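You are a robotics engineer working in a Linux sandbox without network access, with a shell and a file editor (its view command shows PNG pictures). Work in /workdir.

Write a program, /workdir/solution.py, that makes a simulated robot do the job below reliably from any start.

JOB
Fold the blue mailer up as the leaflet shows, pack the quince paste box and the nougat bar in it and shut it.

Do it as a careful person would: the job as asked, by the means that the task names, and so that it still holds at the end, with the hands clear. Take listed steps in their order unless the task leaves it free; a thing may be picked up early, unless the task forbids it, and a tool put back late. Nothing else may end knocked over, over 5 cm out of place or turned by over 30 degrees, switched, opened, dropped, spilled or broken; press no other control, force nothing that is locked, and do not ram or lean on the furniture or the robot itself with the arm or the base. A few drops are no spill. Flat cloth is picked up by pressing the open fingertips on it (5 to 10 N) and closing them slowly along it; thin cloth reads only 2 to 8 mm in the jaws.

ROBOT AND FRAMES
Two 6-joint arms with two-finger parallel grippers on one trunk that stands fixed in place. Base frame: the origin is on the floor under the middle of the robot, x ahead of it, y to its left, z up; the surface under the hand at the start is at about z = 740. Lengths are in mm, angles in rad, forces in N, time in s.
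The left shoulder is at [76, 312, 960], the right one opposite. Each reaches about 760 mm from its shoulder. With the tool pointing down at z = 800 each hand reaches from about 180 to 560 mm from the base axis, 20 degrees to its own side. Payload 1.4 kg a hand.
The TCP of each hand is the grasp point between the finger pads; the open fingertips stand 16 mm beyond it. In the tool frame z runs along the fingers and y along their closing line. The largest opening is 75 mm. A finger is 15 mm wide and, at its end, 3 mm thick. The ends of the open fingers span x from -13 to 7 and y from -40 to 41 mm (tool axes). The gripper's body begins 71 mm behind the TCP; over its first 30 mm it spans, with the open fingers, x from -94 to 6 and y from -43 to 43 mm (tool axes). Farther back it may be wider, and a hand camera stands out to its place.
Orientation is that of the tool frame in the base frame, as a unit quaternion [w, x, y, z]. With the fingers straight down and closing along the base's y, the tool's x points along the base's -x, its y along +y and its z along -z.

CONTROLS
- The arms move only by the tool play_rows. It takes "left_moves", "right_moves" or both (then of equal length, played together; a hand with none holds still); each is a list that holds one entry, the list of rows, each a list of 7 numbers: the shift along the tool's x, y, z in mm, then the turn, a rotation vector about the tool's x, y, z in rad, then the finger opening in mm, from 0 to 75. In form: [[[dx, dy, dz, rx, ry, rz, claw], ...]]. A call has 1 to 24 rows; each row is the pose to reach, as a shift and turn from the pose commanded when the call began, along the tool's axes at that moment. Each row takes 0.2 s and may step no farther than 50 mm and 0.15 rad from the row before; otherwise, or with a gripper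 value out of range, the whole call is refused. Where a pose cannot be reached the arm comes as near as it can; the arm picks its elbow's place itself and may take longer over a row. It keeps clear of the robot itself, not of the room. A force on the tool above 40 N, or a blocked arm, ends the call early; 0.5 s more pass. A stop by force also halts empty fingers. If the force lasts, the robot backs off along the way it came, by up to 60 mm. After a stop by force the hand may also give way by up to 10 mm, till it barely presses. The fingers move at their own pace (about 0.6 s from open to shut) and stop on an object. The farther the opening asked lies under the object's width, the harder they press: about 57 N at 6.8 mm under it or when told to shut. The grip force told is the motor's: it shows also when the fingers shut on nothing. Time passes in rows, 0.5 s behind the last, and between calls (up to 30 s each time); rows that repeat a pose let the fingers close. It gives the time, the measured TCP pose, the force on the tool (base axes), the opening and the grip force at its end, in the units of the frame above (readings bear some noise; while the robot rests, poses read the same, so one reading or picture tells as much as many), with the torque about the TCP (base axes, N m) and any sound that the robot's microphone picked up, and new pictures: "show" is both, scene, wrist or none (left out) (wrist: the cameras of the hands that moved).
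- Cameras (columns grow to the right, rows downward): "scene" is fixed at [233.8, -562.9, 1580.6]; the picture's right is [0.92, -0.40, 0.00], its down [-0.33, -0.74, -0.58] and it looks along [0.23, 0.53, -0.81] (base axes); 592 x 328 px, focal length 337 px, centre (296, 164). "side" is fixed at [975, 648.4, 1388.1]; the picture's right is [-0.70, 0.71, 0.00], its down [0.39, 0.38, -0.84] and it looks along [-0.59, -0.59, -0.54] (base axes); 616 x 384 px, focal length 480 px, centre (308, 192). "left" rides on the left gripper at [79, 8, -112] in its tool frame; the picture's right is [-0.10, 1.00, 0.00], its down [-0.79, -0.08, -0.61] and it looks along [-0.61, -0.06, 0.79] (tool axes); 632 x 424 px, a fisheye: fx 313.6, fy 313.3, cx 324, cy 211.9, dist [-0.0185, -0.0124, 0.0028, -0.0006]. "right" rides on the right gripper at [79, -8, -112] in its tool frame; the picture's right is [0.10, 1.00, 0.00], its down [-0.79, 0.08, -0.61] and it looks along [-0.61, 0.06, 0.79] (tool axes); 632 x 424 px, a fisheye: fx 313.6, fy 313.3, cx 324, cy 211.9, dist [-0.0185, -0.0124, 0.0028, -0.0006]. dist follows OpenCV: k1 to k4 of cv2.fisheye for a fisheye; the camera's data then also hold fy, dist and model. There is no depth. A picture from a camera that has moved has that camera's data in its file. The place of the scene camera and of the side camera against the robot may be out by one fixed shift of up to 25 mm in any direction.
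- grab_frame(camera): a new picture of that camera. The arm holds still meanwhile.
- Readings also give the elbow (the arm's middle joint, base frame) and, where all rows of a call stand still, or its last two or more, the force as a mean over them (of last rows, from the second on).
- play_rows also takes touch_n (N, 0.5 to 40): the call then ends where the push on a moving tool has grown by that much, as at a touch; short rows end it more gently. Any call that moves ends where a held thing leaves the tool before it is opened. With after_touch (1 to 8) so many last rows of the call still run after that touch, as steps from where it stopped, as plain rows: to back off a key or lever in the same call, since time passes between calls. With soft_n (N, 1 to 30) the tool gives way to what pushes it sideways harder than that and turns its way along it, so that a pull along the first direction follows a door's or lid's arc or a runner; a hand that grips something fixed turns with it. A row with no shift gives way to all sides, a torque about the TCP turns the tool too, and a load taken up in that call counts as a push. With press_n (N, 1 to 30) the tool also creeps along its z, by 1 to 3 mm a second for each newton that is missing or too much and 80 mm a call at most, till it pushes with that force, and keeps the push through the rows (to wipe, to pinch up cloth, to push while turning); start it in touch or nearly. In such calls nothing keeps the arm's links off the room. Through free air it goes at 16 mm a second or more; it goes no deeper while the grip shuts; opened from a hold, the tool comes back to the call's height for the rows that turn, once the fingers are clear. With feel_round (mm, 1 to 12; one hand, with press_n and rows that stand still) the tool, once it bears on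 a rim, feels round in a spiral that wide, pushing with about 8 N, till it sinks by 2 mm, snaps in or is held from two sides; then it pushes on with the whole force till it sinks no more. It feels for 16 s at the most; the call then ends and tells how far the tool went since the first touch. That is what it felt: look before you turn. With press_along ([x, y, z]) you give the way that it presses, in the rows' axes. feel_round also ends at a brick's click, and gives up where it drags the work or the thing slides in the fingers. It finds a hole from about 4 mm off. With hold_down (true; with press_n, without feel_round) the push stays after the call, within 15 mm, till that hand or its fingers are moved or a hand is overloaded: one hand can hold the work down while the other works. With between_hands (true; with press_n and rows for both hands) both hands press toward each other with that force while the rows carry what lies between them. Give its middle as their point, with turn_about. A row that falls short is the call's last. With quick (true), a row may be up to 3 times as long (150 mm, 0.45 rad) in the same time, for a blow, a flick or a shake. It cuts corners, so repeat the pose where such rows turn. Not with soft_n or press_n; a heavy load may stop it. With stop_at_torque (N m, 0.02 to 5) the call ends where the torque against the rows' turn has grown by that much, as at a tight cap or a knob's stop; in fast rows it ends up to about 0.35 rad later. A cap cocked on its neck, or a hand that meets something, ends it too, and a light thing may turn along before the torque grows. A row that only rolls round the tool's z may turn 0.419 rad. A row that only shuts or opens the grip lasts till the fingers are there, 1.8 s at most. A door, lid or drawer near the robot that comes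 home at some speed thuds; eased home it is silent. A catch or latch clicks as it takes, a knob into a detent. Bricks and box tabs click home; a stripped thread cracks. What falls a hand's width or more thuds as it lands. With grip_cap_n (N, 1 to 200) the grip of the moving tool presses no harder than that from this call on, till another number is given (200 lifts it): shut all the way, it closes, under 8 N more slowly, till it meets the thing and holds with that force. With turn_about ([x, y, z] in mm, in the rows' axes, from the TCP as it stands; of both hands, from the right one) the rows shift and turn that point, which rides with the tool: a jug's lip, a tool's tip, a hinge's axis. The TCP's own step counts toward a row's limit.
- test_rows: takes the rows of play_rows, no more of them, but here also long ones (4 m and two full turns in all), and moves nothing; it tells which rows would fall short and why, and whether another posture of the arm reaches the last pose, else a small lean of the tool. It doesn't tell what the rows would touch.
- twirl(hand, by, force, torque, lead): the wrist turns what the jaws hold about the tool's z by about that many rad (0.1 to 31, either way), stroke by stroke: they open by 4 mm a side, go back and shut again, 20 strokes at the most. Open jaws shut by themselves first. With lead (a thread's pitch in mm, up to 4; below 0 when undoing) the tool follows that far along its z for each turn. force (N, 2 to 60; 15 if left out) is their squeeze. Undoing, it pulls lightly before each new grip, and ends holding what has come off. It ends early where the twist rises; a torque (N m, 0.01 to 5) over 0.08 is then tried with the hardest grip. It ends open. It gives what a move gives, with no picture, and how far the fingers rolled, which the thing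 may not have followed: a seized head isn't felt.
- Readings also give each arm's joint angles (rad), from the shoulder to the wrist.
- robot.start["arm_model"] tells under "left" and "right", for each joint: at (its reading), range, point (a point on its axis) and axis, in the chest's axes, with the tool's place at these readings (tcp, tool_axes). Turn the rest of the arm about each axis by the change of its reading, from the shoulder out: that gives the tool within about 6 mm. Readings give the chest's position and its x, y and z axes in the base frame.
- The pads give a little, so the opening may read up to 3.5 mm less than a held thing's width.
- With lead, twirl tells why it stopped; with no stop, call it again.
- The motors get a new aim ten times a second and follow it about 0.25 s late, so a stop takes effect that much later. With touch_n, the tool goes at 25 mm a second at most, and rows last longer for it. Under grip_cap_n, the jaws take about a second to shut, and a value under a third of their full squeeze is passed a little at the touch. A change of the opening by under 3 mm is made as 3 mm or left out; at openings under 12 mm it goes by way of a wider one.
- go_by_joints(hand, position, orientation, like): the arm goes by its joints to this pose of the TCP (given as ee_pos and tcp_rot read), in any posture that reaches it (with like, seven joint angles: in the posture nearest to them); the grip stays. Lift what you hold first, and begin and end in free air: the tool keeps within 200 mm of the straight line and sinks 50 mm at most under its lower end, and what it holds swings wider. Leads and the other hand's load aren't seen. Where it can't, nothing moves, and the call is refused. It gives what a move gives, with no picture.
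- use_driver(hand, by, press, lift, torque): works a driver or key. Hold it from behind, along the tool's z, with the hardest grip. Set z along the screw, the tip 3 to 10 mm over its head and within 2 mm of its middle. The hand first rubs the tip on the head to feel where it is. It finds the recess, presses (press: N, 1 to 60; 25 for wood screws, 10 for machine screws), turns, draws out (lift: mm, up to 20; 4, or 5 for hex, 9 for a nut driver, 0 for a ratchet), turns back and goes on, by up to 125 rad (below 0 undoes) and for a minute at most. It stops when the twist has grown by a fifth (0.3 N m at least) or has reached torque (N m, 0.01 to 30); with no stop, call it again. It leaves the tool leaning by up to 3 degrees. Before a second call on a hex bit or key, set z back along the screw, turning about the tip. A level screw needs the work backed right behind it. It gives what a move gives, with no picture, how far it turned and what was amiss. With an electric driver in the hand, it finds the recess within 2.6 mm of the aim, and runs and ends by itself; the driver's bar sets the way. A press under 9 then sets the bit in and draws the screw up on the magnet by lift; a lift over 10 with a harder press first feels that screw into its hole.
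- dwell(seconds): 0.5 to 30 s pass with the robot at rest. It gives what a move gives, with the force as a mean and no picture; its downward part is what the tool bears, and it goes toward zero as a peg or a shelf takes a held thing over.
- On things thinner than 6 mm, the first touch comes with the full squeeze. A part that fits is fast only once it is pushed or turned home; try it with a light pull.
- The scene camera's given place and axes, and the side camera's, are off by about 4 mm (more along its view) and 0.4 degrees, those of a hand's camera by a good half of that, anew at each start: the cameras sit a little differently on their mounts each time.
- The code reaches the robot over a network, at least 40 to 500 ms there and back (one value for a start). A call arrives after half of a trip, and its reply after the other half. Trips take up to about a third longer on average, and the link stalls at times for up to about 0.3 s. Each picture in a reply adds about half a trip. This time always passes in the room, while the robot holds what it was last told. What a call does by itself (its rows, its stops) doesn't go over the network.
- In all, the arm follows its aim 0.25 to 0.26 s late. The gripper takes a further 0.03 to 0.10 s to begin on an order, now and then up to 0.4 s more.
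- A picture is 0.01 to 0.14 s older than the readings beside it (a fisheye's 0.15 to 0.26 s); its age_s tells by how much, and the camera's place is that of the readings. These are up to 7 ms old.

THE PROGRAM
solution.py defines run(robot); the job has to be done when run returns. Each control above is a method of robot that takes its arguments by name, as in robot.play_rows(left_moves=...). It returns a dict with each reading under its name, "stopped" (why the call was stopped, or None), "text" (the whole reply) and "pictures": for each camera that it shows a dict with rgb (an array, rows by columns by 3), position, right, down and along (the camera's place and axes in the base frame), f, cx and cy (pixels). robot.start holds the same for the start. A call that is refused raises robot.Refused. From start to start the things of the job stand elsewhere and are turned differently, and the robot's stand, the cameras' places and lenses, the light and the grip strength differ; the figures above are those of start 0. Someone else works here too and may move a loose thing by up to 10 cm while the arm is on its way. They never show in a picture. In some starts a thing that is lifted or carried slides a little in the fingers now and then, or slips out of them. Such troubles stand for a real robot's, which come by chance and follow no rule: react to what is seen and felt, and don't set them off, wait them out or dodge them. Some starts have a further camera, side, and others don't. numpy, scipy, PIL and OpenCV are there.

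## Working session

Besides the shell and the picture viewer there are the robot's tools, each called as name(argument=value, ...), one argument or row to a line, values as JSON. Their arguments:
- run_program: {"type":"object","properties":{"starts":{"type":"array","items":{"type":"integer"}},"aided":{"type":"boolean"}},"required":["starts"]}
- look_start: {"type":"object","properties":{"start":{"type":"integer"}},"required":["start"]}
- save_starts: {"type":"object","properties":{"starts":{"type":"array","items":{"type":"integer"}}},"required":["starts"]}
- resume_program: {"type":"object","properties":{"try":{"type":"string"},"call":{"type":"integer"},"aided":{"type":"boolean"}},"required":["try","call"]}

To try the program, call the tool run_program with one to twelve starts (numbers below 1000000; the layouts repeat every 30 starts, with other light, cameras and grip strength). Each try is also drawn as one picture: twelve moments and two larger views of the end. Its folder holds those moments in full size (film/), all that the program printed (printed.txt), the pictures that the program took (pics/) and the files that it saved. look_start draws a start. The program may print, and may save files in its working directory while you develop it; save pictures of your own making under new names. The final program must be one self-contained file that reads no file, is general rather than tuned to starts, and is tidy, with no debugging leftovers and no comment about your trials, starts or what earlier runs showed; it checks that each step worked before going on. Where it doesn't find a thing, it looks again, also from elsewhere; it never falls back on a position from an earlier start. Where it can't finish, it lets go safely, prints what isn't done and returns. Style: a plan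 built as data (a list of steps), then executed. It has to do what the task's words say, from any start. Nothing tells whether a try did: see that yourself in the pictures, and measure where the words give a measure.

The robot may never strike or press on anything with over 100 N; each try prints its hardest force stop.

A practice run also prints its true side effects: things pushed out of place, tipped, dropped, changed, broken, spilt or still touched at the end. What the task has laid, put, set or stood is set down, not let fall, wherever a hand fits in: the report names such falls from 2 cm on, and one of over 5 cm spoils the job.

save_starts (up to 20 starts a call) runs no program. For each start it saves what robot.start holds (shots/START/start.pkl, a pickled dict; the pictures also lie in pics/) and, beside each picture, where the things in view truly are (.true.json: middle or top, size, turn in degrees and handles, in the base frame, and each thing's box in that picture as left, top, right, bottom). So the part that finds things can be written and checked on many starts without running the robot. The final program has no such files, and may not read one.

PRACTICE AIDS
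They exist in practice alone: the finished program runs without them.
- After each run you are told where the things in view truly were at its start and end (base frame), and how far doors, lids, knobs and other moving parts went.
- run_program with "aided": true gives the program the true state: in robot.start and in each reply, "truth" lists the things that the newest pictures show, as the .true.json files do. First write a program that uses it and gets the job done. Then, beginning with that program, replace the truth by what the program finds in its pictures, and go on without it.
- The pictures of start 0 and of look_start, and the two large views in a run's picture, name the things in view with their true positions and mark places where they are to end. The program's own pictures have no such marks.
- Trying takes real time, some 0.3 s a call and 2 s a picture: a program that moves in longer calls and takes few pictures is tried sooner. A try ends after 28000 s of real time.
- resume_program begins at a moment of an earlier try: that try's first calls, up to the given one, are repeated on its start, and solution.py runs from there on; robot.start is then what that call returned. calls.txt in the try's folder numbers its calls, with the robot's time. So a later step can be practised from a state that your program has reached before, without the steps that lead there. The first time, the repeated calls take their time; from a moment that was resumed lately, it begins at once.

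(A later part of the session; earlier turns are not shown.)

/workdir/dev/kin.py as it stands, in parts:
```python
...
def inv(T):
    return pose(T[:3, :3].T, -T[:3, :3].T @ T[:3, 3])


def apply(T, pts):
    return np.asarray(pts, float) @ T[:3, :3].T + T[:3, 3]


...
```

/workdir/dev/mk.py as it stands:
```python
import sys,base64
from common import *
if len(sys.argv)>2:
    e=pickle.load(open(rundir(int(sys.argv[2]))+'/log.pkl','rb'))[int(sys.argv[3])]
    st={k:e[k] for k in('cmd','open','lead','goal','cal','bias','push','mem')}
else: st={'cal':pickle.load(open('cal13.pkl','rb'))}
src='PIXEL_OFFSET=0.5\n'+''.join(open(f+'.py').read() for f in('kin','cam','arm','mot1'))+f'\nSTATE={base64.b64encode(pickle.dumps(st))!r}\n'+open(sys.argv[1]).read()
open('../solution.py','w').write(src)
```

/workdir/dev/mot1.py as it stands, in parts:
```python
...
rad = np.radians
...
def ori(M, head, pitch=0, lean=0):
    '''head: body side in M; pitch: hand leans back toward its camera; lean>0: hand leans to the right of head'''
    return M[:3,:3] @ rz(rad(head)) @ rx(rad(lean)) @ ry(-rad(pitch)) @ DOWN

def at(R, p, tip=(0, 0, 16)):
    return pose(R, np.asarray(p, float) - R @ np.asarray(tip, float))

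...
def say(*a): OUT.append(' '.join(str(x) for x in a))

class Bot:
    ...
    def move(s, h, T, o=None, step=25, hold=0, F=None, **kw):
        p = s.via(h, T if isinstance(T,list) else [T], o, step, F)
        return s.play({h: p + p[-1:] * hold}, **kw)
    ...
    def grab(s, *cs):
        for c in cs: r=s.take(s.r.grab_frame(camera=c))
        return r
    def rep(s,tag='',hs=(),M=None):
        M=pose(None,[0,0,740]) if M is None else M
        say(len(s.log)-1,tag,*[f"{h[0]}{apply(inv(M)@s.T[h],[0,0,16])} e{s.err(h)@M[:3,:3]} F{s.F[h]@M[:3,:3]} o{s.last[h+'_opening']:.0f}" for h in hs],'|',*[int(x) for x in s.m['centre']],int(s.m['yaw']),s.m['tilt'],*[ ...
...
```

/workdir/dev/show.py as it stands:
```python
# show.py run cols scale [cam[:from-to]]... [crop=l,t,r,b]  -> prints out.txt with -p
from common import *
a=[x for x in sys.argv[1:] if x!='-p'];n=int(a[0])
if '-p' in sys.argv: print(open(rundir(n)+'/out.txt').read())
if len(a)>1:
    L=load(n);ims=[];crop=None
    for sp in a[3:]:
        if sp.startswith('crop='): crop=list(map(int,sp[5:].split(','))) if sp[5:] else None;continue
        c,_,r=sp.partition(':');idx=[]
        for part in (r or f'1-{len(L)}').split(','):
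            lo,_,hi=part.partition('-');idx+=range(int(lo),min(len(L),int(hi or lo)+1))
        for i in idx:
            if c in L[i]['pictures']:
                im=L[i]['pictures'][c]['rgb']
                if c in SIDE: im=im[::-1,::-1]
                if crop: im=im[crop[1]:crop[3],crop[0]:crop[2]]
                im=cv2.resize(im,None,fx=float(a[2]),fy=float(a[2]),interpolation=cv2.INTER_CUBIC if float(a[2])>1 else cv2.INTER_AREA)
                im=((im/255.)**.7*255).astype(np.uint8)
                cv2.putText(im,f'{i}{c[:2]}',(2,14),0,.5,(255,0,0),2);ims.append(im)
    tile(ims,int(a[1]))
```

View /workdir/dev/m.png

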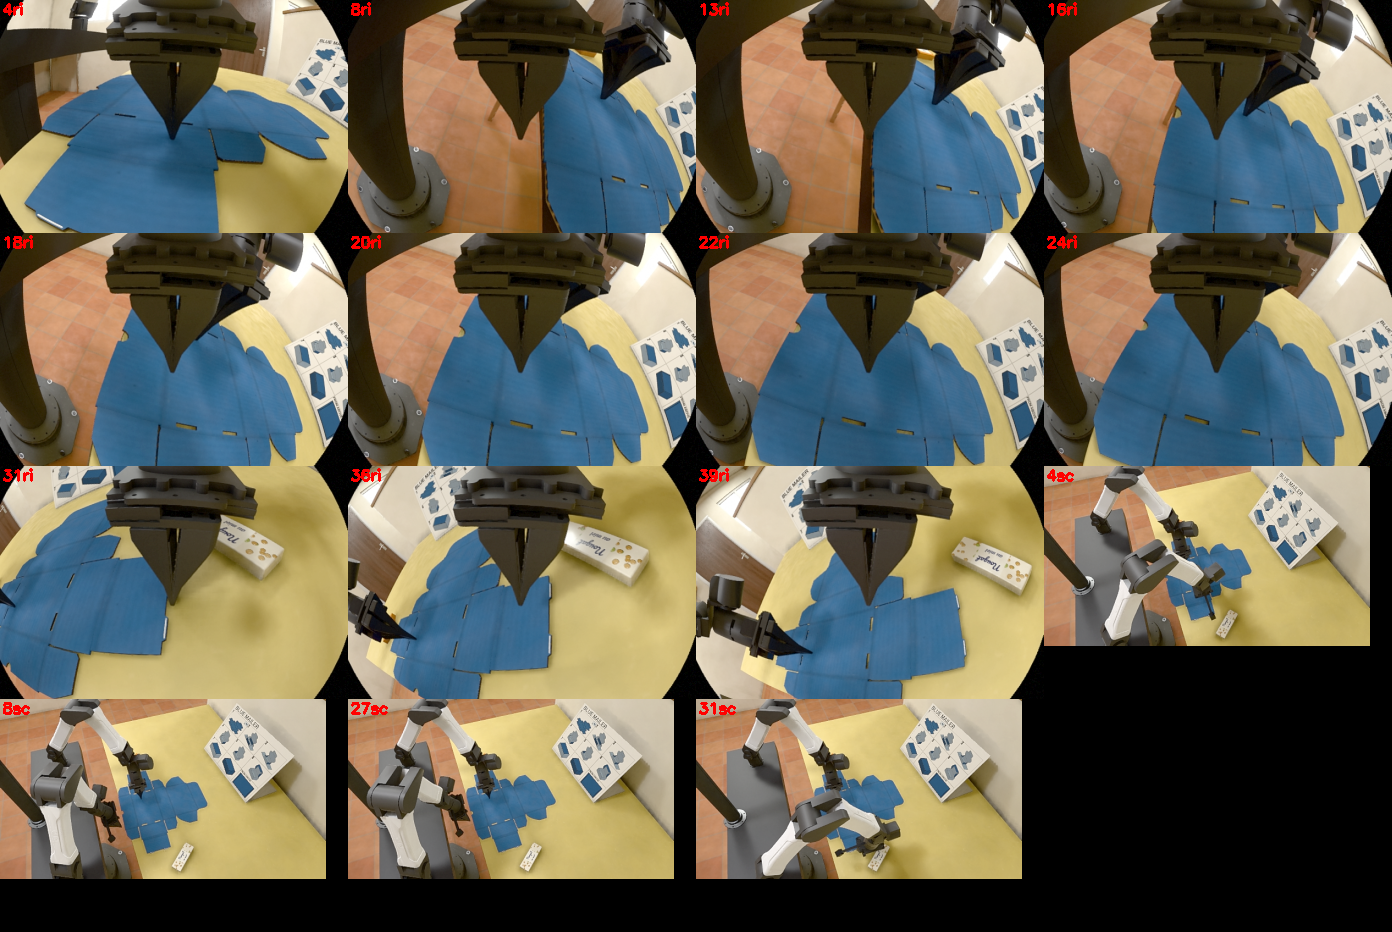

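```bash
cd /workdir/dev
cat > e6.py <<'E'
def exp(b):
    M=b.M();P=lambda *p:apply(M,p);V=lambda *p:M[:3,:3]@p
    b.grab('scene')
    RR=ori(M,90,0,15);C=(1,-37.5,15.5)
    b.move('right',[at(RR,P(240,0,15),C),dict(o=75,n=4),dict(T=at(RR,P(233,0,5),C),step=3),dict(T=at(RR,P(231,0,2),C),step=1.5)],0,hold=2)
    tip=lambda:apply(inv(M)@b.T['right'],C)
    b.move('right',dict(T=b.T['right'],n=3,F=V(-2.5,0,-1)),hold=1,show='both');say(tip())
    for a,lean,r,f in[(0,15,128,2.5),(3,15,130,2.5),(8,25,130,2),(10,45,130,2),(10,62,130,1.5),(10,62,105,1.5)]:
        RR=ori(M,90,0,lean)
        b.move('right',at(RR,P(98+r*np.cos(rad(a)),0,2+r*np.sin(rad(a))),C),step=3,F=V(-f,0,.5*(a>5)),**({'show':'wrist'} if a>8 else {}));b.rep(f'a{a} {tip()} {b.F["right"]@M[:3,:3]}')
    for a in(20,30,45,10,60,75,20,90,110,40):
        RR=ori(M,90,0,np.clip(90-a,20,62));r=105
        b.move('right',at(RR,P(98+r*np.cos(rad(a)),0,2+r*np.sin(rad(a))),C),step=8,hold=2,F=V(-np.sin(rad(a)),0,np.cos(rad(a))),**({'show':'both'} if a in(45,110) else {}));b.rep(f'a{a} {tip()} {b.F["right"]@M[:3,:3]}')
E
python3 mk.py e6.py 11 30
```

```text
(no output)
```

resume_program(
  try="011_start13",
  call=30,
  aided=true,
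)

```text
start 13: the program ran to its end; ended at 137 s after 19 calls; force stops 0; side effects: pk box is still touched; picture: runs/012_start13/film.png
truly, at the start (base frame, mm): blue mailer middle [440.0, -37.0, 741.0], turned -93.0 degrees; quince paste box middle [431.0, 290.0, 749.0], turned 40.0 degrees; blue mailer inside top [444.0, -37.0, 743.0], turned -93.0 degrees; nougat bar middle [467.0, -312.0, 748.0], turned 39.0 degrees; blue mailer left front ear middle [357.0, 89.0, 741.0], turned to -0.0 degrees (shut 90.0, open 0.0); blue mailer left wall top middle [449.0, 128.0, 741.0], turned to 0.0 degrees (shut 90.0, open 0.0); blue mailer left outer wall middle [447.0, 93.0, 741.0], turned to -0.0 degrees (shut 90.0, open 0.0); blue mailer left inner wall middle [451.0, 162.0, 741.0], turned to 0.0 degrees (shut 90.0, open 0.0); blue mailer front wall middle [350.0, -32.0, 741.0], turned to 0.0 degrees (shut 90.0, open 0.0); blue mailer left back ear middle [535.0, 79.0, 741.0], turned to 0.0 degrees (shut 90.0, open 0.0); blue mailer right front ear middle [344.0, -153.0, 741.0], turned to -0.0 degrees (shut 90.0, open 0.0); blue mailer back wall middle [530.0, -42.0, 741.0], turned to -0.0 degrees (shut 90.0, open 0.0); blue mailer right outer wall middle [433.0, -167.0, 741.0], turned to -0.0 degrees (shut 90.0, open 0.0); blue mailer left lid wing middle [626.0, 63.0, 741.0], turned to 0.0 degrees (shut 90.0, open 0.0); blue mailer right inner wall middle [429.0, -236.0, 741.0], turned to 0.0 degrees (shut 90.0, open 0.0); blue mailer right wall top middle [431.0, -201.0, 741.0], turned to 0.0 degrees (shut 90.0, open 0.0)
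truly, at the end (base frame, mm): blue mailer middle [403.0, -16.0, 741.0], turned -91.0 degrees; quince paste box middle [431.0, 290.0, 749.0], turned 40.0 degrees; blue mailer inside top [407.0, -16.0, 743.0], turned -91.0 degrees; nougat bar middle [467.0, -312.0, 748.0], turned 39.0 degrees; blue mailer left outer wall middle [406.0, 114.0, 742.0], turned to 0.0 degrees (shut 90.0, open 0.0); blue mailer front wall middle [313.0, -15.0, 742.0], turned to 0.0 degrees (shut 90.0, open 0.0); blue mailer left front ear middle [316.0, 106.0, 742.0], turned to 0.0 degrees (shut 90.0, open 0.0); blue mailer right wall top middle [400.0, -181.0, 742.0], turned to 0.9 degrees (shut 90.0, open 0.0); blue mailer left wall top middle [406.0, 149.0, 742.0], turned to -0.0 degrees (shut 90.0, open 0.0); blue mailer right inner wall middle [400.0, -215.0, 743.0], turned to 1.0 degrees (shut 90.0, open 0.0); blue mailer right outer wall middle [401.0, -146.0, 741.0], turned to -0.0 degrees (shut 90.0, open 0.0); blue mailer back wall middle [494.0, -18.0, 741.0], turned to -0.0 degrees (shut 90.0, open 0.0); blue mailer left back ear middle [495.0, 103.0, 742.0], turned to 0.0 degrees (shut 90.0, open 0.0); blue mailer left inner wall middle [407.0, 183.0, 742.0], turned to -0.0 degrees (shut 90.0, open 0.0); blue mailer right front ear middle [312.0, -136.0, 742.0], turned to 0.0 degrees (shut 90.0, open 0.0); blue mailer right back ear middle [490.0, -139.0, 742.0], turned to 0.0 degrees (shut 90.0, open 0.0)
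truly, parts that move: blue mailer left front ear turns from 90 (shut) to 0 (open) degrees: -0 at the start, -0 to -0 on the way, 0 at the end; blue mailer left wall top turns from 90 (shut) to 0 (open) degrees: 0 at the start, 0 to 0 on the way, -0 at the end; blue mailer left outer wall turns from 90 (shut) to 0 (open) degrees: -0 at the start, -0 to -0 on the way, 0 at the end; blue mailer left inner wall turns from 90 (shut) to 0 (open) degrees: 0 at the start, 0 to 0 on the way, -0 at the end; blue mailer front wall turns from 90 (shut) to 0 (open) degrees: 0 at the start, 0 to 10.2 on the way, 0 at the end; blue mailer left back ear turns from 90 (shut) to 0 (open) degrees: 0 at the start, 0 to 0 on the way, 0 at the end; blue mailer right front ear turns from 90 (shut) to 0 (open) degrees: -0 at the start, -0 to -0 on the way, 0 at the end; blue mailer back wall turns from 90 (shut) to 0 (open) degrees: -0 at the start, -0 to -0 on the way, -0 at the end
```

```bash
cd /workdir/dev; python3 show.py -1 4 0.55 right scene -p
```

```text
[232.2  -3.6   2.1]
4 a0 [226.4  -1.5   2.2] [ 3.8 -2.3  2.4] | 403 -16 741 -91 0
5 a3 [226.7  -1.6   7.6] [ 2.   1.  -1.5] | 403 -16 741 -91 0 rT1 rO2
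6 a8 [225.5  -2.7  17.9] [ 0.5  1.5 -1.2] | 403 -16 741 -91 0 rI2 rT2 rO5
7 a10 [220.3  -2.1  26.4] [-1.3 -2.2  1. ] | 403 -16 741 -91 0 rI1 rT1
8 a10 [222.   -0.2  27. ] [-0.5 -1.3  0.3] | 403 -16 741 -91 0 rI1 rT1
9 a10 [197.9  -3.6  21.3] [ 1.1  2.3 -0.8] | 403 -16 741 -91 0 rI1 rT1
10 a20 [194.8  -3.1  39. ] [ 0.7  1.3 -1.1] | 403 -16 741 -91 0 rI1 rT1
11 a30 [185.1  -1.2  57.3] [ 1.1  1.7 -1. ] | 403 -16 741 -91 0 rI1 rT1
12 a45 [168.2  -1.2  79.7] [ 0.5  1.2 -0.4] | 403 -16 741 -91 0 rI1 rT1
13 a10 [199.9  -0.4  22.4] [-0.9 -1.5  0.7] | 403 -16 741 -91 0 rI1 rT1
14 a60 [145.7  -1.8  96. ] [-0.1  0.  -1. ] | 403 -16 741 -91 0 rI1 rT1
15 a75 [120.6  -0.5 103.8] [ 0.8 -2.1 -0.2] | 403 -16 741 -91 0 rI1 rT1
16 a20 [195.7  -1.1  40.7] [-0.8 -1.5  0.4] | 403 -16 741 -91 0 rI1 rT1
17 a90 [ 91.6   0.4 107.6] [ 0.8 -1.8  0.2] | 403 -16 741 -91 0 rI1 rT1
18 a110 [58.1  0.9 99.6] [ 1.1 -2.1 -0.4] | 403 -16 741 -91 0 rI1 rT1
19 a40 [175.4  -1.5  71.5] [-0.5 -2.   0.6] | 403 -16 741 -91 0 rI1 rT1
```

View /workdir/dev/m.png

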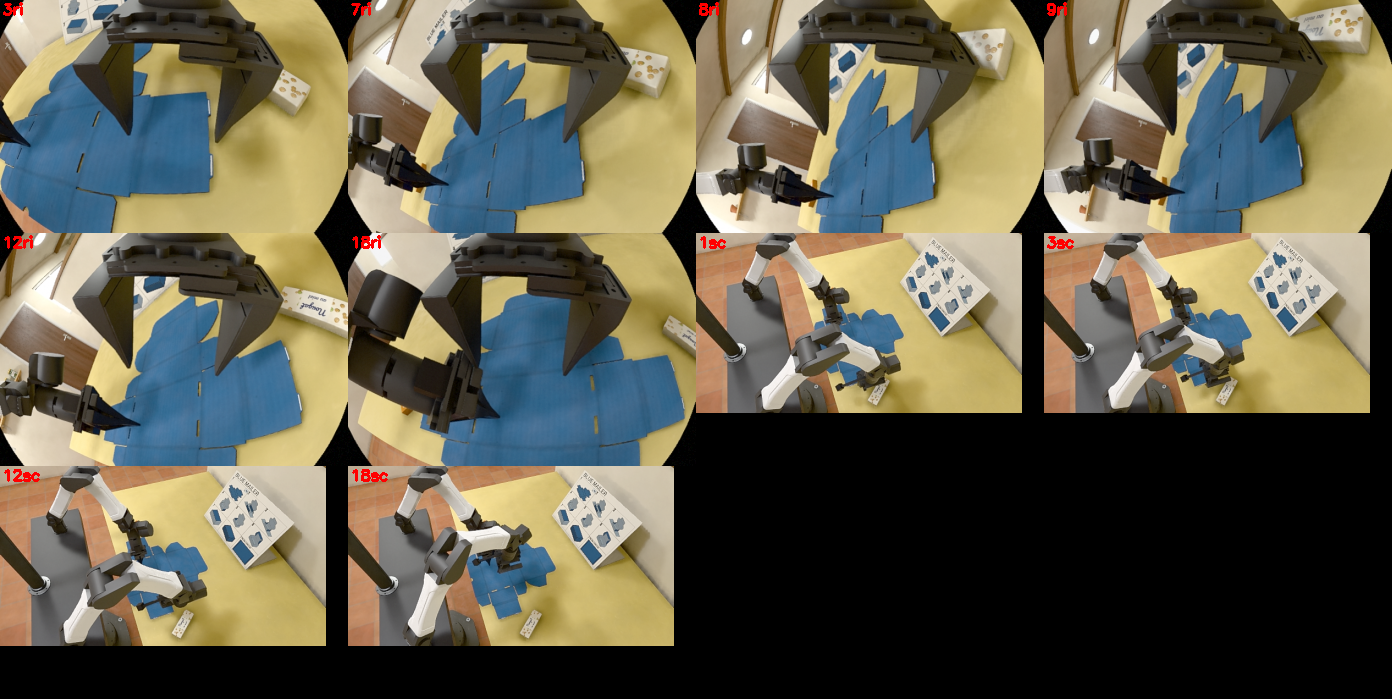

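```bash
cd /workdir && ls . dev runs && cat dev/mot1.py
```

```text
.:
dev
pics
runs
shots
solution.py
start0

dev:
V4.pkl
arm.py
avg.py
bundle.py
bundle2.py
bundle3.py
cal13.pkl
cam.py
common.py
e1.py
e2.py
e3.py
e4.py
e5.py
e6.py
fit0.py
fit1.py
fit2.py
kerr.py
kerr2.py
kin.py
leaf.png
m.png
m_scene0.png
m_scene1.png
mk.py
mont.py
mot0.py
mot1.py
show.py
summ.py
true_pose.json

runs:
003_start0
004_start13
005_start13
006_start13
007_start13
008_start13
009_start13
010_start13
011_start13
012_start13

import pickle, time, base64
np.set_printoptions(precision=1, suppress=True, linewidth=170)
DOWN = np.diag([-1.0, 1, -1])
rad = np.radians
KP=np.array([80,80,80,10,10,10.])

def aim(yaw=0, pitch=0, roll=0):
    """fingers lean by pitch so that they point toward heading yaw; roll about the fingers"""
    return rz(rad(yaw)) @ ry(-rad(pitch)) @ DOWN @ rz(rad(roll))

def ori(M, head, pitch=0, lean=0):
    '''head: body side in M; pitch: hand leans back toward its camera; lean>0: hand leans to the right of head'''
    return M[:3,:3] @ rz(rad(head)) @ rx(rad(lean)) @ ry(-rad(pitch)) @ DOWN

def at(R, p, tip=(0, 0, 16)):
    return pose(R, np.asarray(p, float) - R @ np.asarray(tip, float))

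def between(A, B, s):
    return pose(A[:3, :3] @ turn(s * rotvec(A[:3, :3].T @ B[:3, :3])), A[:3, 3] + s * (B[:3, 3] - A[:3, 3]))

SHORT={'front wall':'F','back wall':'B','lid':'L','tuck flap':'T'}
for _s in('left','right'):
    SHORT.update({_s+' front ear':_s[0]+'fe',_s+' back ear':_s[0]+'be',_s+' outer wall':_s[0]+'O',_s+' wall top':_s[0]+'T',_s+' inner wall':_s[0]+'I',_s+' lid wing':_s[0]+'W'})
OUT=[]
def say(*a): OUT.append(' '.join(str(x) for x in a))

class Bot:
    def __init__(s, robot, state):
        s.r = robot; s.log = []; s.cmd = {}; s.open = {}; s.T = {}; s.q = {}; s.lead={}; s.goal={}; s.Tr={}; s.F={}; s.ang={}; s.bias={}; s.push={h:np.zeros(3) for h in SIDE}
        s.cal=state['cal']; s.mem=state.get('mem',{})
        if 'cmd' in state:
            for k in('cmd','open','lead','goal','bias','push'): setattr(s,k,dict(state[k]))
        s.take(robot.start)
    def take(s, r):
        if 'left_ee_pos' in r:
            s.last = r
            for h in SIDE:
                s.Tr[h] = pose(Rot.from_quat(r[h + '_tcp_rot'], scalar_first=True).as_matrix(), r[h + '_ee_pos'])
                s.q[h] = (ik(h,s.Tr[h])[0]+joints_of(h, r[h + '_joint angles']))/2
                new=h not in s.cmd
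                if new: s.cmd[h] = s.Tr[h].copy(); s.open[h] = r[h + '_opening']; s.lead[h]=np.zeros(6); s.bias[h]=np.zeros(6)
                dr=np.clip((ik(h,s.cmd[h])[0]-s.q[h])/FRICTION*2,-1,1)
                s.T[h]=true_pose(h,s.q[h]+sag(h,s.q[h],dr),s.cal[h][0])
                if new: s.goal[h]=s.T[h]
                s.F[h]=np.array(r.get(h+'_mean force',r[h+'_contact_force']))
        for t in r.get('truth',[]):
            if t['name']=='blue mailer': s.m=t
            if 'now' in t: s.ang[SHORT[t['name'][12:]]]=t['now']
        e = {k: v for k, v in r.items() if k != 'pictures'}
        e['pictures'] = {c: {k: v for k, v in p.items() if k != 'rgb'} for c, p in r.get('pictures', {}).items()}
        for k in('cmd','open','lead','goal','T','q','cal','bias','push','ang','mem'): e[k]=dict(getattr(s,k))
        s.log.append(e)
        if r.get('stopped'): say('STOP', len(s.log) - 1, r['stopped'][:90])
        for k in r:
            if 'out of reach' in k: raise RuntimeError(f'{len(s.log)-1} {k[:5]} {r[k]}')
            if 'sound' in k or 'heard' in k: say('SOUND',len(s.log)-1,r[k])
        return r
    def joints(s,h,T):
        N=T
        for i in range(3):
            q,mg=ik(h,N); N=N@inv(true_pose(h,q+sag(h,q,0),s.cal[h][0]))@T
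        return ik(h,N)
    def jump(s, h, T):
        C=fk(h,s.joints(h,T)[0])
        r = s.r.go_by_joints(hand=h, position=C[:3, 3].tolist(), orientation=Rot.from_matrix(C[:3, :3]).as_quat(scalar_first=True).tolist())
        s.cmd[h] = C; s.goal[h]=T; s.lead[h]=np.zeros(6); s.bias[h]=np.zeros(6); return s.take(r)
    def play(s, paths, **kw):
        n = max(len(p) for p in paths.values())
        show = kw.pop('show', None)
        for i in range(0, n, 24):
            args = dict(kw); hist={}
            for h, p in paths.items():
                rows = []; q0=s.joints(h,s.goal[h])[0]; hist[h]=[(s.cmd[h],s.goal[h])]
                for j in range(i, min(n, i + 24)):
                    T, o, F = p[min(j, len(p) - 1)]
                    q,mg=s.joints(h,T)
                    if mg<0 and j==len(p)-1: say('LIMIT',h,np.degrees(q))
                    s.lead[h]=np.clip(s.lead[h]+(q-q0)/rad(.15),-1,1); q0=q
                    P,A,N=chain(h,q); dq=np.cross(A,apply(N,[0,0,16])-P)@F/1000/KP; s.push[h]=F
                    C=fk(h,q+dq+s.lead[h]*(FRICTION+BACKLASH)+s.bias[h]); hist[h].append((C,T))
                    D = inv(s.cmd[h]) @ C
                    rows.append([*map(float, D[:3, 3]), *map(float, rotvec(D[:3, :3])), float(o)])
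                args[h + '_moves'] = [rows]; s.cmd[h] = C; s.open[h] = o; s.goal[h]=T
            if show and i + 24 >= n: args['show'] = show
            r = s.r.play_rows(**args)
            if r['stopped']:
                import re
                k=re.search(r'row (\d+)',r['stopped'])
                for h in paths:
                    if k:
                        (A,a),(B,b)=hist[h][int(k[1])-1:int(k[1])+1]; d=B[:3,3]-A[:3,3]
                        u=(np.array(r[h+'_ee_pos'])-A[:3,3])@d/max(d@d,1e-6)
                        say('  u',round(u,2)); u=np.clip(u,0,1)
                        s.cmd[h]=between(A,B,u); s.goal[h]=between(a,b,u)
            s.take(r)
            if r['stopped']: break
        return r
    def via(s,h,Ts,o=None,step=25,F=None):
        A=s.goal[h];p=[];F0=s.push[h];o = s.open[h] if o is None else o;F=np.zeros(3) if F is None else np.array(F,float)
        for T in Ts:
            m=1
            if isinstance(T,dict): o=T.get('o',o);F=np.array(T.get('F',F),float);m=T.get('n',1);step=T.get('step',step);T=T.get('T',A)
            n = int(max(m, np.ceil(np.linalg.norm(T[:3, 3] - A[:3, 3]) / step), np.ceil(np.linalg.norm(rotvec(A[:3, :3].T @ T[:3, :3])) / min(.07,step/60)+np.linalg.norm(F-F0)/2.5)))
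            p+=[(between(A, T, (i + 1) / n), o, F0+(F-F0)*(i+1)/n) for i in range(n)];A=T;F0=F
        return p
    def move(s, h, T, o=None, step=25, hold=0, F=None, **kw):
        p = s.via(h, T if isinstance(T,list) else [T], o, step, F)
        return s.play({h: p + p[-1:] * hold}, **kw)
    def M(s):
        a=rad(s.m['yaw']);c=np.array(s.m['centre']);num=a*60**2;den=60**2
        for t in s.log[-1]['truth']:
            k={'front wall':-90,'back wall':90,'lid':90,'tuck flap':90,'right outer wall':0,'right wall top':0,'right inner wall':0,'left outer wall':180,'left wall top':180,'left inner wall':180}.get(t['name'][12:])
            if k is not None:
                for p in(t['pivot'],t['centre']):
                    d=np.array(p)-c;w=d[0]**2+d[1]**2;e=(np.arctan2(d[1],d[0])-rad(k)-a+np.pi)%(2*np.pi)-np.pi
                    if abs(e)<.1: num+=w*(a+e);den+=w
        return pose(rz(num/den),[c[0],c[1],740])
    def settle(s,h,n=2,tol=.7):
        for i in range(n):
            if np.linalg.norm(s.err(h))<tol: break
            dq=s.joints(h,s.goal[h])[0]-s.joints(h,s.T[h])[0]
            flip=(dq*s.lead[h]<0)&(abs(dq)>rad(.1))
            s.lead[h]=np.where(flip,np.sign(dq),s.lead[h]); s.bias[h]=np.where(flip,-s.bias[h]-dq,s.bias[h]+dq)
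            s.move(h,s.goal[h])
    def err(s,h): return apply(s.T[h],[0,0,16])-apply(s.goal[h],[0,0,16])
    def grab(s, *cs):
        for c in cs: r=s.take(s.r.grab_frame(camera=c))
        return r
    def rep(s,tag='',hs=(),M=None):
        M=pose(None,[0,0,740]) if M is None else M
        say(len(s.log)-1,tag,*[f"{h[0]}{apply(inv(M)@s.T[h],[0,0,16])} e{s.err(h)@M[:3,:3]} F{s.F[h]@M[:3,:3]} o{s.last[h+'_opening']:.0f}" for h in hs],'|',*[int(x) for x in s.m['centre']],int(s.m['yaw']),s.m['tilt'],*[f'{k}{v:.0f}' for k,v in s.ang.items() if abs(v)>.5])
    def save(s):
        pickle.dump(s.log, open('log.pkl', 'wb')); open('out.txt','w').write('\n'.join(OUT)+'\n')

M13=pose(rz(-1.6262750868870595),[439.68651407472174,-36.9537060887365,740.])
def run(robot):
    b=Bot(robot,pickle.loads(base64.b64decode(STATE)))
    try: exp(b)
    except Exception:
        import traceback; say(traceback.format_exc().strip().split(chr(10))[-1],[f.lineno for f in traceback.extract_tb(__import__("sys").exc_info()[2])])
    finally: b.save()
```

```bash
cd /workdir && cat dev/kin.py dev/arm.py dev/cam.py dev/mk.py dev/show.py dev/common.py
```

```text
import numpy as np
import cv2
from scipy.spatial.transform import Rotation as Rot
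from scipy.optimize import least_squares
from scipy import ndimage

TABLE = 740.0
SIDE = {'left': 1.0, 'right': -1.0}
LIMITS = np.array([[-2.55, 2.55], [-1.535, 2.059], [0.035, 3.054], [-1.535, 1.535], [0.035, 3.106], [-2.059, 2.059]])
UPPER, FORE, FORE_BEND, WRIST = 264.0, np.hypot(245.0, 60.0), np.arctan2(60.0, 245.0), 74.0
TOOL = np.array([44.0, 0.0, 166.3])
TOOL_AXES = np.array([[0.0, 0, 1], [0, 1, 0], [-1, 0, 0]])


def rx(a):
    c, s = np.cos(a), np.sin(a)
    return np.array([[1, 0, 0], [0, c, -s], [0, s, c]])


def ry(a):
    c, s = np.cos(a), np.sin(a)
    return np.array([[c, 0, s], [0, 1, 0], [-s, 0, c]])


def rz(a):
    c, s = np.cos(a), np.sin(a)
    return np.array([[c, -s, 0], [s, c, 0], [0, 0, 1]])


def unit(v):
    v = np.asarray(v, float)
    return v / np.linalg.norm(v)


def pose(R=None, p=(0, 0, 0)):
    T = np.eye(4)
    if R is not None:
        T[:3, :3] = R
    T[:3, 3] = p
    return T


def inv(T):
    return pose(T[:3, :3].T, -T[:3, :3].T @ T[:3, 3])


def apply(T, pts):
    return np.asarray(pts, float) @ T[:3, :3].T + T[:3, 3]


def rotvec(R):
    return Rot.from_matrix(R).as_rotvec()


def turn(v):
    return cv2.Rodrigues(np.asarray(v, float))[0]


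def joints_of(hand, reading):
    """The six joint angles, in the right arm's sense for either arm."""
    q = np.array(reading, float)[[0, 1, 3, 4, 5, 6]]
    if hand == 'left':
        q[0], q[4], q[5] = -q[0], np.pi - q[4], -q[5]
    return q


def chain(hand, q):
    """Points on the six joint axes, the axes, and the pose of the tool."""
    p0 = np.array([60.0, 300.0 * SIDE[hand], 960.0])
    R0 = rz(q[0])
    p1 = p0 + R0[:, 0] * 20
    R1 = R0 @ ry(q[1])
    p2 = p1 + R1[:, 2] * UPPER
    R2 = R1 @ ry(q[2] - np.pi / 2)
    p3 = p2 + R2 @ [245.0, 0, 60.0]
    R3 = R2 @ ry(q[3])
    p4 = p3 + R3[:, 0] * WRIST
    R4 = R3 @ rz(np.pi / 2 - q[4])
    R = R4 @ rx(q[5]) @ TOOL_AXES
    axes = np.array([R0[:, 2], R0[:, 1], R0[:, 1], R0[:, 1], -R3[:, 2], R4[:, 0]])
    return np.array([p0, p1, p2, p3, p4, p4]), axes, pose(R, p4 + R @ TOOL)


def fk(hand, q):
    return chain(hand, q)[2]


def ik(hand, T):
    """Elbow-up joint angles for a tool pose, and the margin (rad) to the nearest limit."""
    R = T[:3, :3]
    w = T[:3, 3] - R @ TOOL - [60.0, 300.0 * SIDE[hand], 960.0]
    q0 = np.arctan2(w[1], w[0])
    M = rz(-q0) @ R @ TOOL_AXES.T
    swing = np.arcsin(np.clip(M[1, 0], -1, 1))
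    pitch = np.arctan2(-M[2, 0], M[0, 0])
    roll = np.arctan2(-M[1, 2], M[1, 1])
    r = np.hypot(w[0], w[1]) - 20 - WRIST * np.cos(pitch)
    z = w[2] + WRIST * np.sin(pitch)
    c = (r * r + z * z - UPPER ** 2 - FORE ** 2) / (2 * UPPER * FORE)
    bend = np.arccos(np.clip(c, -1, 1))
    q1 = np.arctan2(r, z) - np.arctan2(FORE * np.sin(bend), UPPER + FORE * np.cos(bend))
    q2 = bend + FORE_BEND
    q = np.array([q0, q1, q2, pitch - q1 - q2 + np.pi / 2, np.pi / 2 - swing, roll])
    margin = min((q - LIMITS[:, 0]).min(), (LIMITS[:, 1] - q).min(), bend - 0.1 if c < 1 else 0.9 - c)
    return q, margin


MOUNT = {'left': pose(Rot.from_matrix([[-0.0975, -0.7873, -0.6088], [0.9952, -0.0771, -0.0597], [0, -0.6117, 0.7911]]).as_matrix(), [79, 7.5, -112]),
         'right': pose(Rot.from_matrix([[0.0975, -0.7873, -0.6088], [0.9952, 0.0771, 0.0597], [0, -0.6117, 0.7911]]).as_matrix(), [79, -7.5, -112])}
FRICTION = np.radians([0.33, 1.25, 0.8, 0.72, 0.6, 0.58])
BACKLASH = np.radians([0.125, 0.04, 0.01, 0.02, 0.075, 0.045])
FLEX = np.radians([0.0, 0.075, 0.05, 0.4, 0.85, 0.4])


def gravity_torque(points, axes, T):
    centres = np.array([(points[1] + points[2]) / 2, (points[2] + points[3]) / 2, (points[3] + points[4]) / 2,
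                        *apply(T, [[-44, 0, -140], [-30, 0, -90]])])
    weights = 9.81e-3 * np.array([1.5, 1.0, 0.45, 0.4, 0.7])
    torque = np.zeros(6)
    for j in range(1, 6):
        lever = weights[j - 1:] @ (centres[j - 1:] - points[j])
        torque[j] = lever[0] * axes[j, 1] - lever[1] * axes[j, 0]
    return torque


def sag(hand, q, drive):
    """What the joints truly have beyond their readings, from weight and from play."""
    return FLEX * gravity_torque(*chain(hand, q)) - BACKLASH * drive


def true_pose(hand, q, error):
    """The tool's pose under the arm's errors: joint zeros (6), tilt (3) and shift (3) of its foot."""
    foot = np.array([60.0, 300.0 * SIDE[hand], 900.0])
    R = turn(error[6:9])
    return pose(R, foot - R @ foot + error[9:12]) @ fk(hand, q + error[:6])


class View:
    """A picture with its lens and the pose of its camera."""

    def __init__(self, pic, T=None):
        self.rgb = np.asarray(pic['rgb'], np.uint8)
        self.given = pose(Rot.from_matrix(np.array([pic['right'], pic['down'], pic['along']]).T).as_matrix(), pic['position'])
        self.T = self.given if T is None else T
        self.f = np.array([pic['f'], pic.get('fy', pic['f'])], float)
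        self.c = np.array([pic['cx'], pic['cy']], float) - PIXEL_OFFSET
        self.dist = np.array(pic['dist'], float) if pic.get('model') == 'fisheye' else None

    def bent(self, a):
        k, a2 = self.dist, a * a
        return a * (1 + a2 * (k[0] + a2 * (k[1] + a2 * (k[2] + a2 * k[3]))))

    def project(self, pts, T=None):
        p = apply(inv(self.T if T is None else T), pts)
        if self.dist is None:
            return p[..., :2] / np.maximum(p[..., 2:], 1e-3) * self.f + self.c
        r = np.maximum(np.linalg.norm(p[..., :2], axis=-1, keepdims=True), 1e-9)
        return p[..., :2] / r * self.bent(np.minimum(np.arctan2(r, p[..., 2:]), 1.6)) * self.f + self.c

    def rays(self, uv):
        d = (np.asarray(uv, float) - self.c) / self.f
        r = np.maximum(np.linalg.norm(d, axis=-1, keepdims=True), 1e-9)
        if self.dist is None:
            a = np.arctan(r)
        else:
            grid = np.linspace(0, 1.6, 400)
            a = np.interp(r, self.bent(grid), grid)
        return np.concatenate([d / r * np.sin(a), np.cos(a)], -1) @ self.T[:3, :3].T

    def on_level(self, uv, z):
        d = self.rays(uv)
        return self.T[:3, 3] + d * ((z - self.T[2, 3]) / np.minimum(d[..., 2:], -1e-6))
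import sys,base64
from common import *
if len(sys.argv)>2:
    e=pickle.load(open(rundir(int(sys.argv[2]))+'/log.pkl','rb'))[int(sys.argv[3])]
    st={k:e[k] for k in('cmd','open','lead','goal','cal','bias','push','mem')}
else: st={'cal':pickle.load(open('cal13.pkl','rb'))}
src='PIXEL_OFFSET=0.5\n'+''.join(open(f+'.py').read() for f in('kin','cam','arm','mot1'))+f'\nSTATE={base64.b64encode(pickle.dumps(st))!r}\n'+open(sys.argv[1]).read()
open('../solution.py','w').write(src)
# show.py run cols scale [cam[:from-to]]... [crop=l,t,r,b]  -> prints out.txt with -p
from common import *
a=[x for x in sys.argv[1:] if x!='-p'];n=int(a[0])
if '-p' in sys.argv: print(open(rundir(n)+'/out.txt').read())
if len(a)>1:
    L=load(n);ims=[];crop=None
    for sp in a[3:]:
        if sp.startswith('crop='): crop=list(map(int,sp[5:].split(','))) if sp[5:] else None;continue
        c,_,r=sp.partition(':');idx=[]
        for part in (r or f'1-{len(L)}').split(','):
            lo,_,hi=part.partition('-');idx+=range(int(lo),min(len(L),int(hi or lo)+1))
        for i in idx:
            if c in L[i]['pictures']:
                im=L[i]['pictures'][c]['rgb']
                if c in SIDE: im=im[::-1,::-1]
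                if crop: im=im[crop[1]:crop[3],crop[0]:crop[2]]
                im=cv2.resize(im,None,fx=float(a[2]),fy=float(a[2]),interpolation=cv2.INTER_CUBIC if float(a[2])>1 else cv2.INTER_AREA)
                im=((im/255.)**.7*255).astype(np.uint8)
                cv2.putText(im,f'{i}{c[:2]}',(2,14),0,.5,(255,0,0),2);ims.append(im)
    tile(ims,int(a[1]))
import sys,glob,json,pickle,os
from PIL import Image
PIXEL_OFFSET=0.5
for f in ('kin','cam','arm'): exec(open(f'/workdir/dev/{f}.py').read())
np.set_printoptions(precision=2,suppress=True,linewidth=170)
TP=json.load(open('/workdir/dev/true_pose.json'))
def truepose(s): x,y,a=TP[s%30];return pose(rz(a),[x,y,740.0])
def rundir(n): return sorted(glob.glob('/workdir/runs/*'))[n] if n<0 else glob.glob(f'/workdir/runs/{n:03d}_*')[0]
def load(n):
    d=rundir(n);log=pickle.load(open(d+'/log.pkl','rb'))
    fs={c:sorted(glob.glob(f'{d}/pics/*_{c}.png')) for c in('left','right','scene','side')}
    for e in log:
        for c,p in e['pictures'].items():
            if 'jpg' in p: p['rgb']=cv2.imdecode(p['jpg'],1)
            else: p['rgb']=np.array(Image.open(fs[c].pop(0)).convert('RGB'))
    return log
def rect(v,M,z=3,x0=-250,x1=250,y0=-140,y1=310,k=2):
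    X,Y=np.meshgrid(np.arange(x0*k,x1*k)/k,np.arange(y1*k,y0*k,-1)/k)
    uv=v.project(apply(M,np.stack([X,Y,X*0+z],-1))).astype(np.float32)
    return cv2.remap(v.rgb,uv[...,0],uv[...,1],cv2.INTER_CUBIC)
def tile(ims,cols,out='/workdir/dev/m.png',scale=1):
    h=max(i.shape[0] for i in ims);w=max(i.shape[1] for i in ims)
    W=np.zeros((h*((len(ims)+cols-1)//cols),w*cols,3),np.uint8)
    for i,im in enumerate(ims): W[i//cols*h:i//cols*h+im.shape[0],i%cols*w:i%cols*w+im.shape[1]]=im
    if scale!=1: W=cv2.resize(W,None,fx=scale,fy=scale,interpolation=cv2.INTER_AREA if scale<1 else cv2.INTER_CUBIC)
    Image.fromarray(W).save(out)
```

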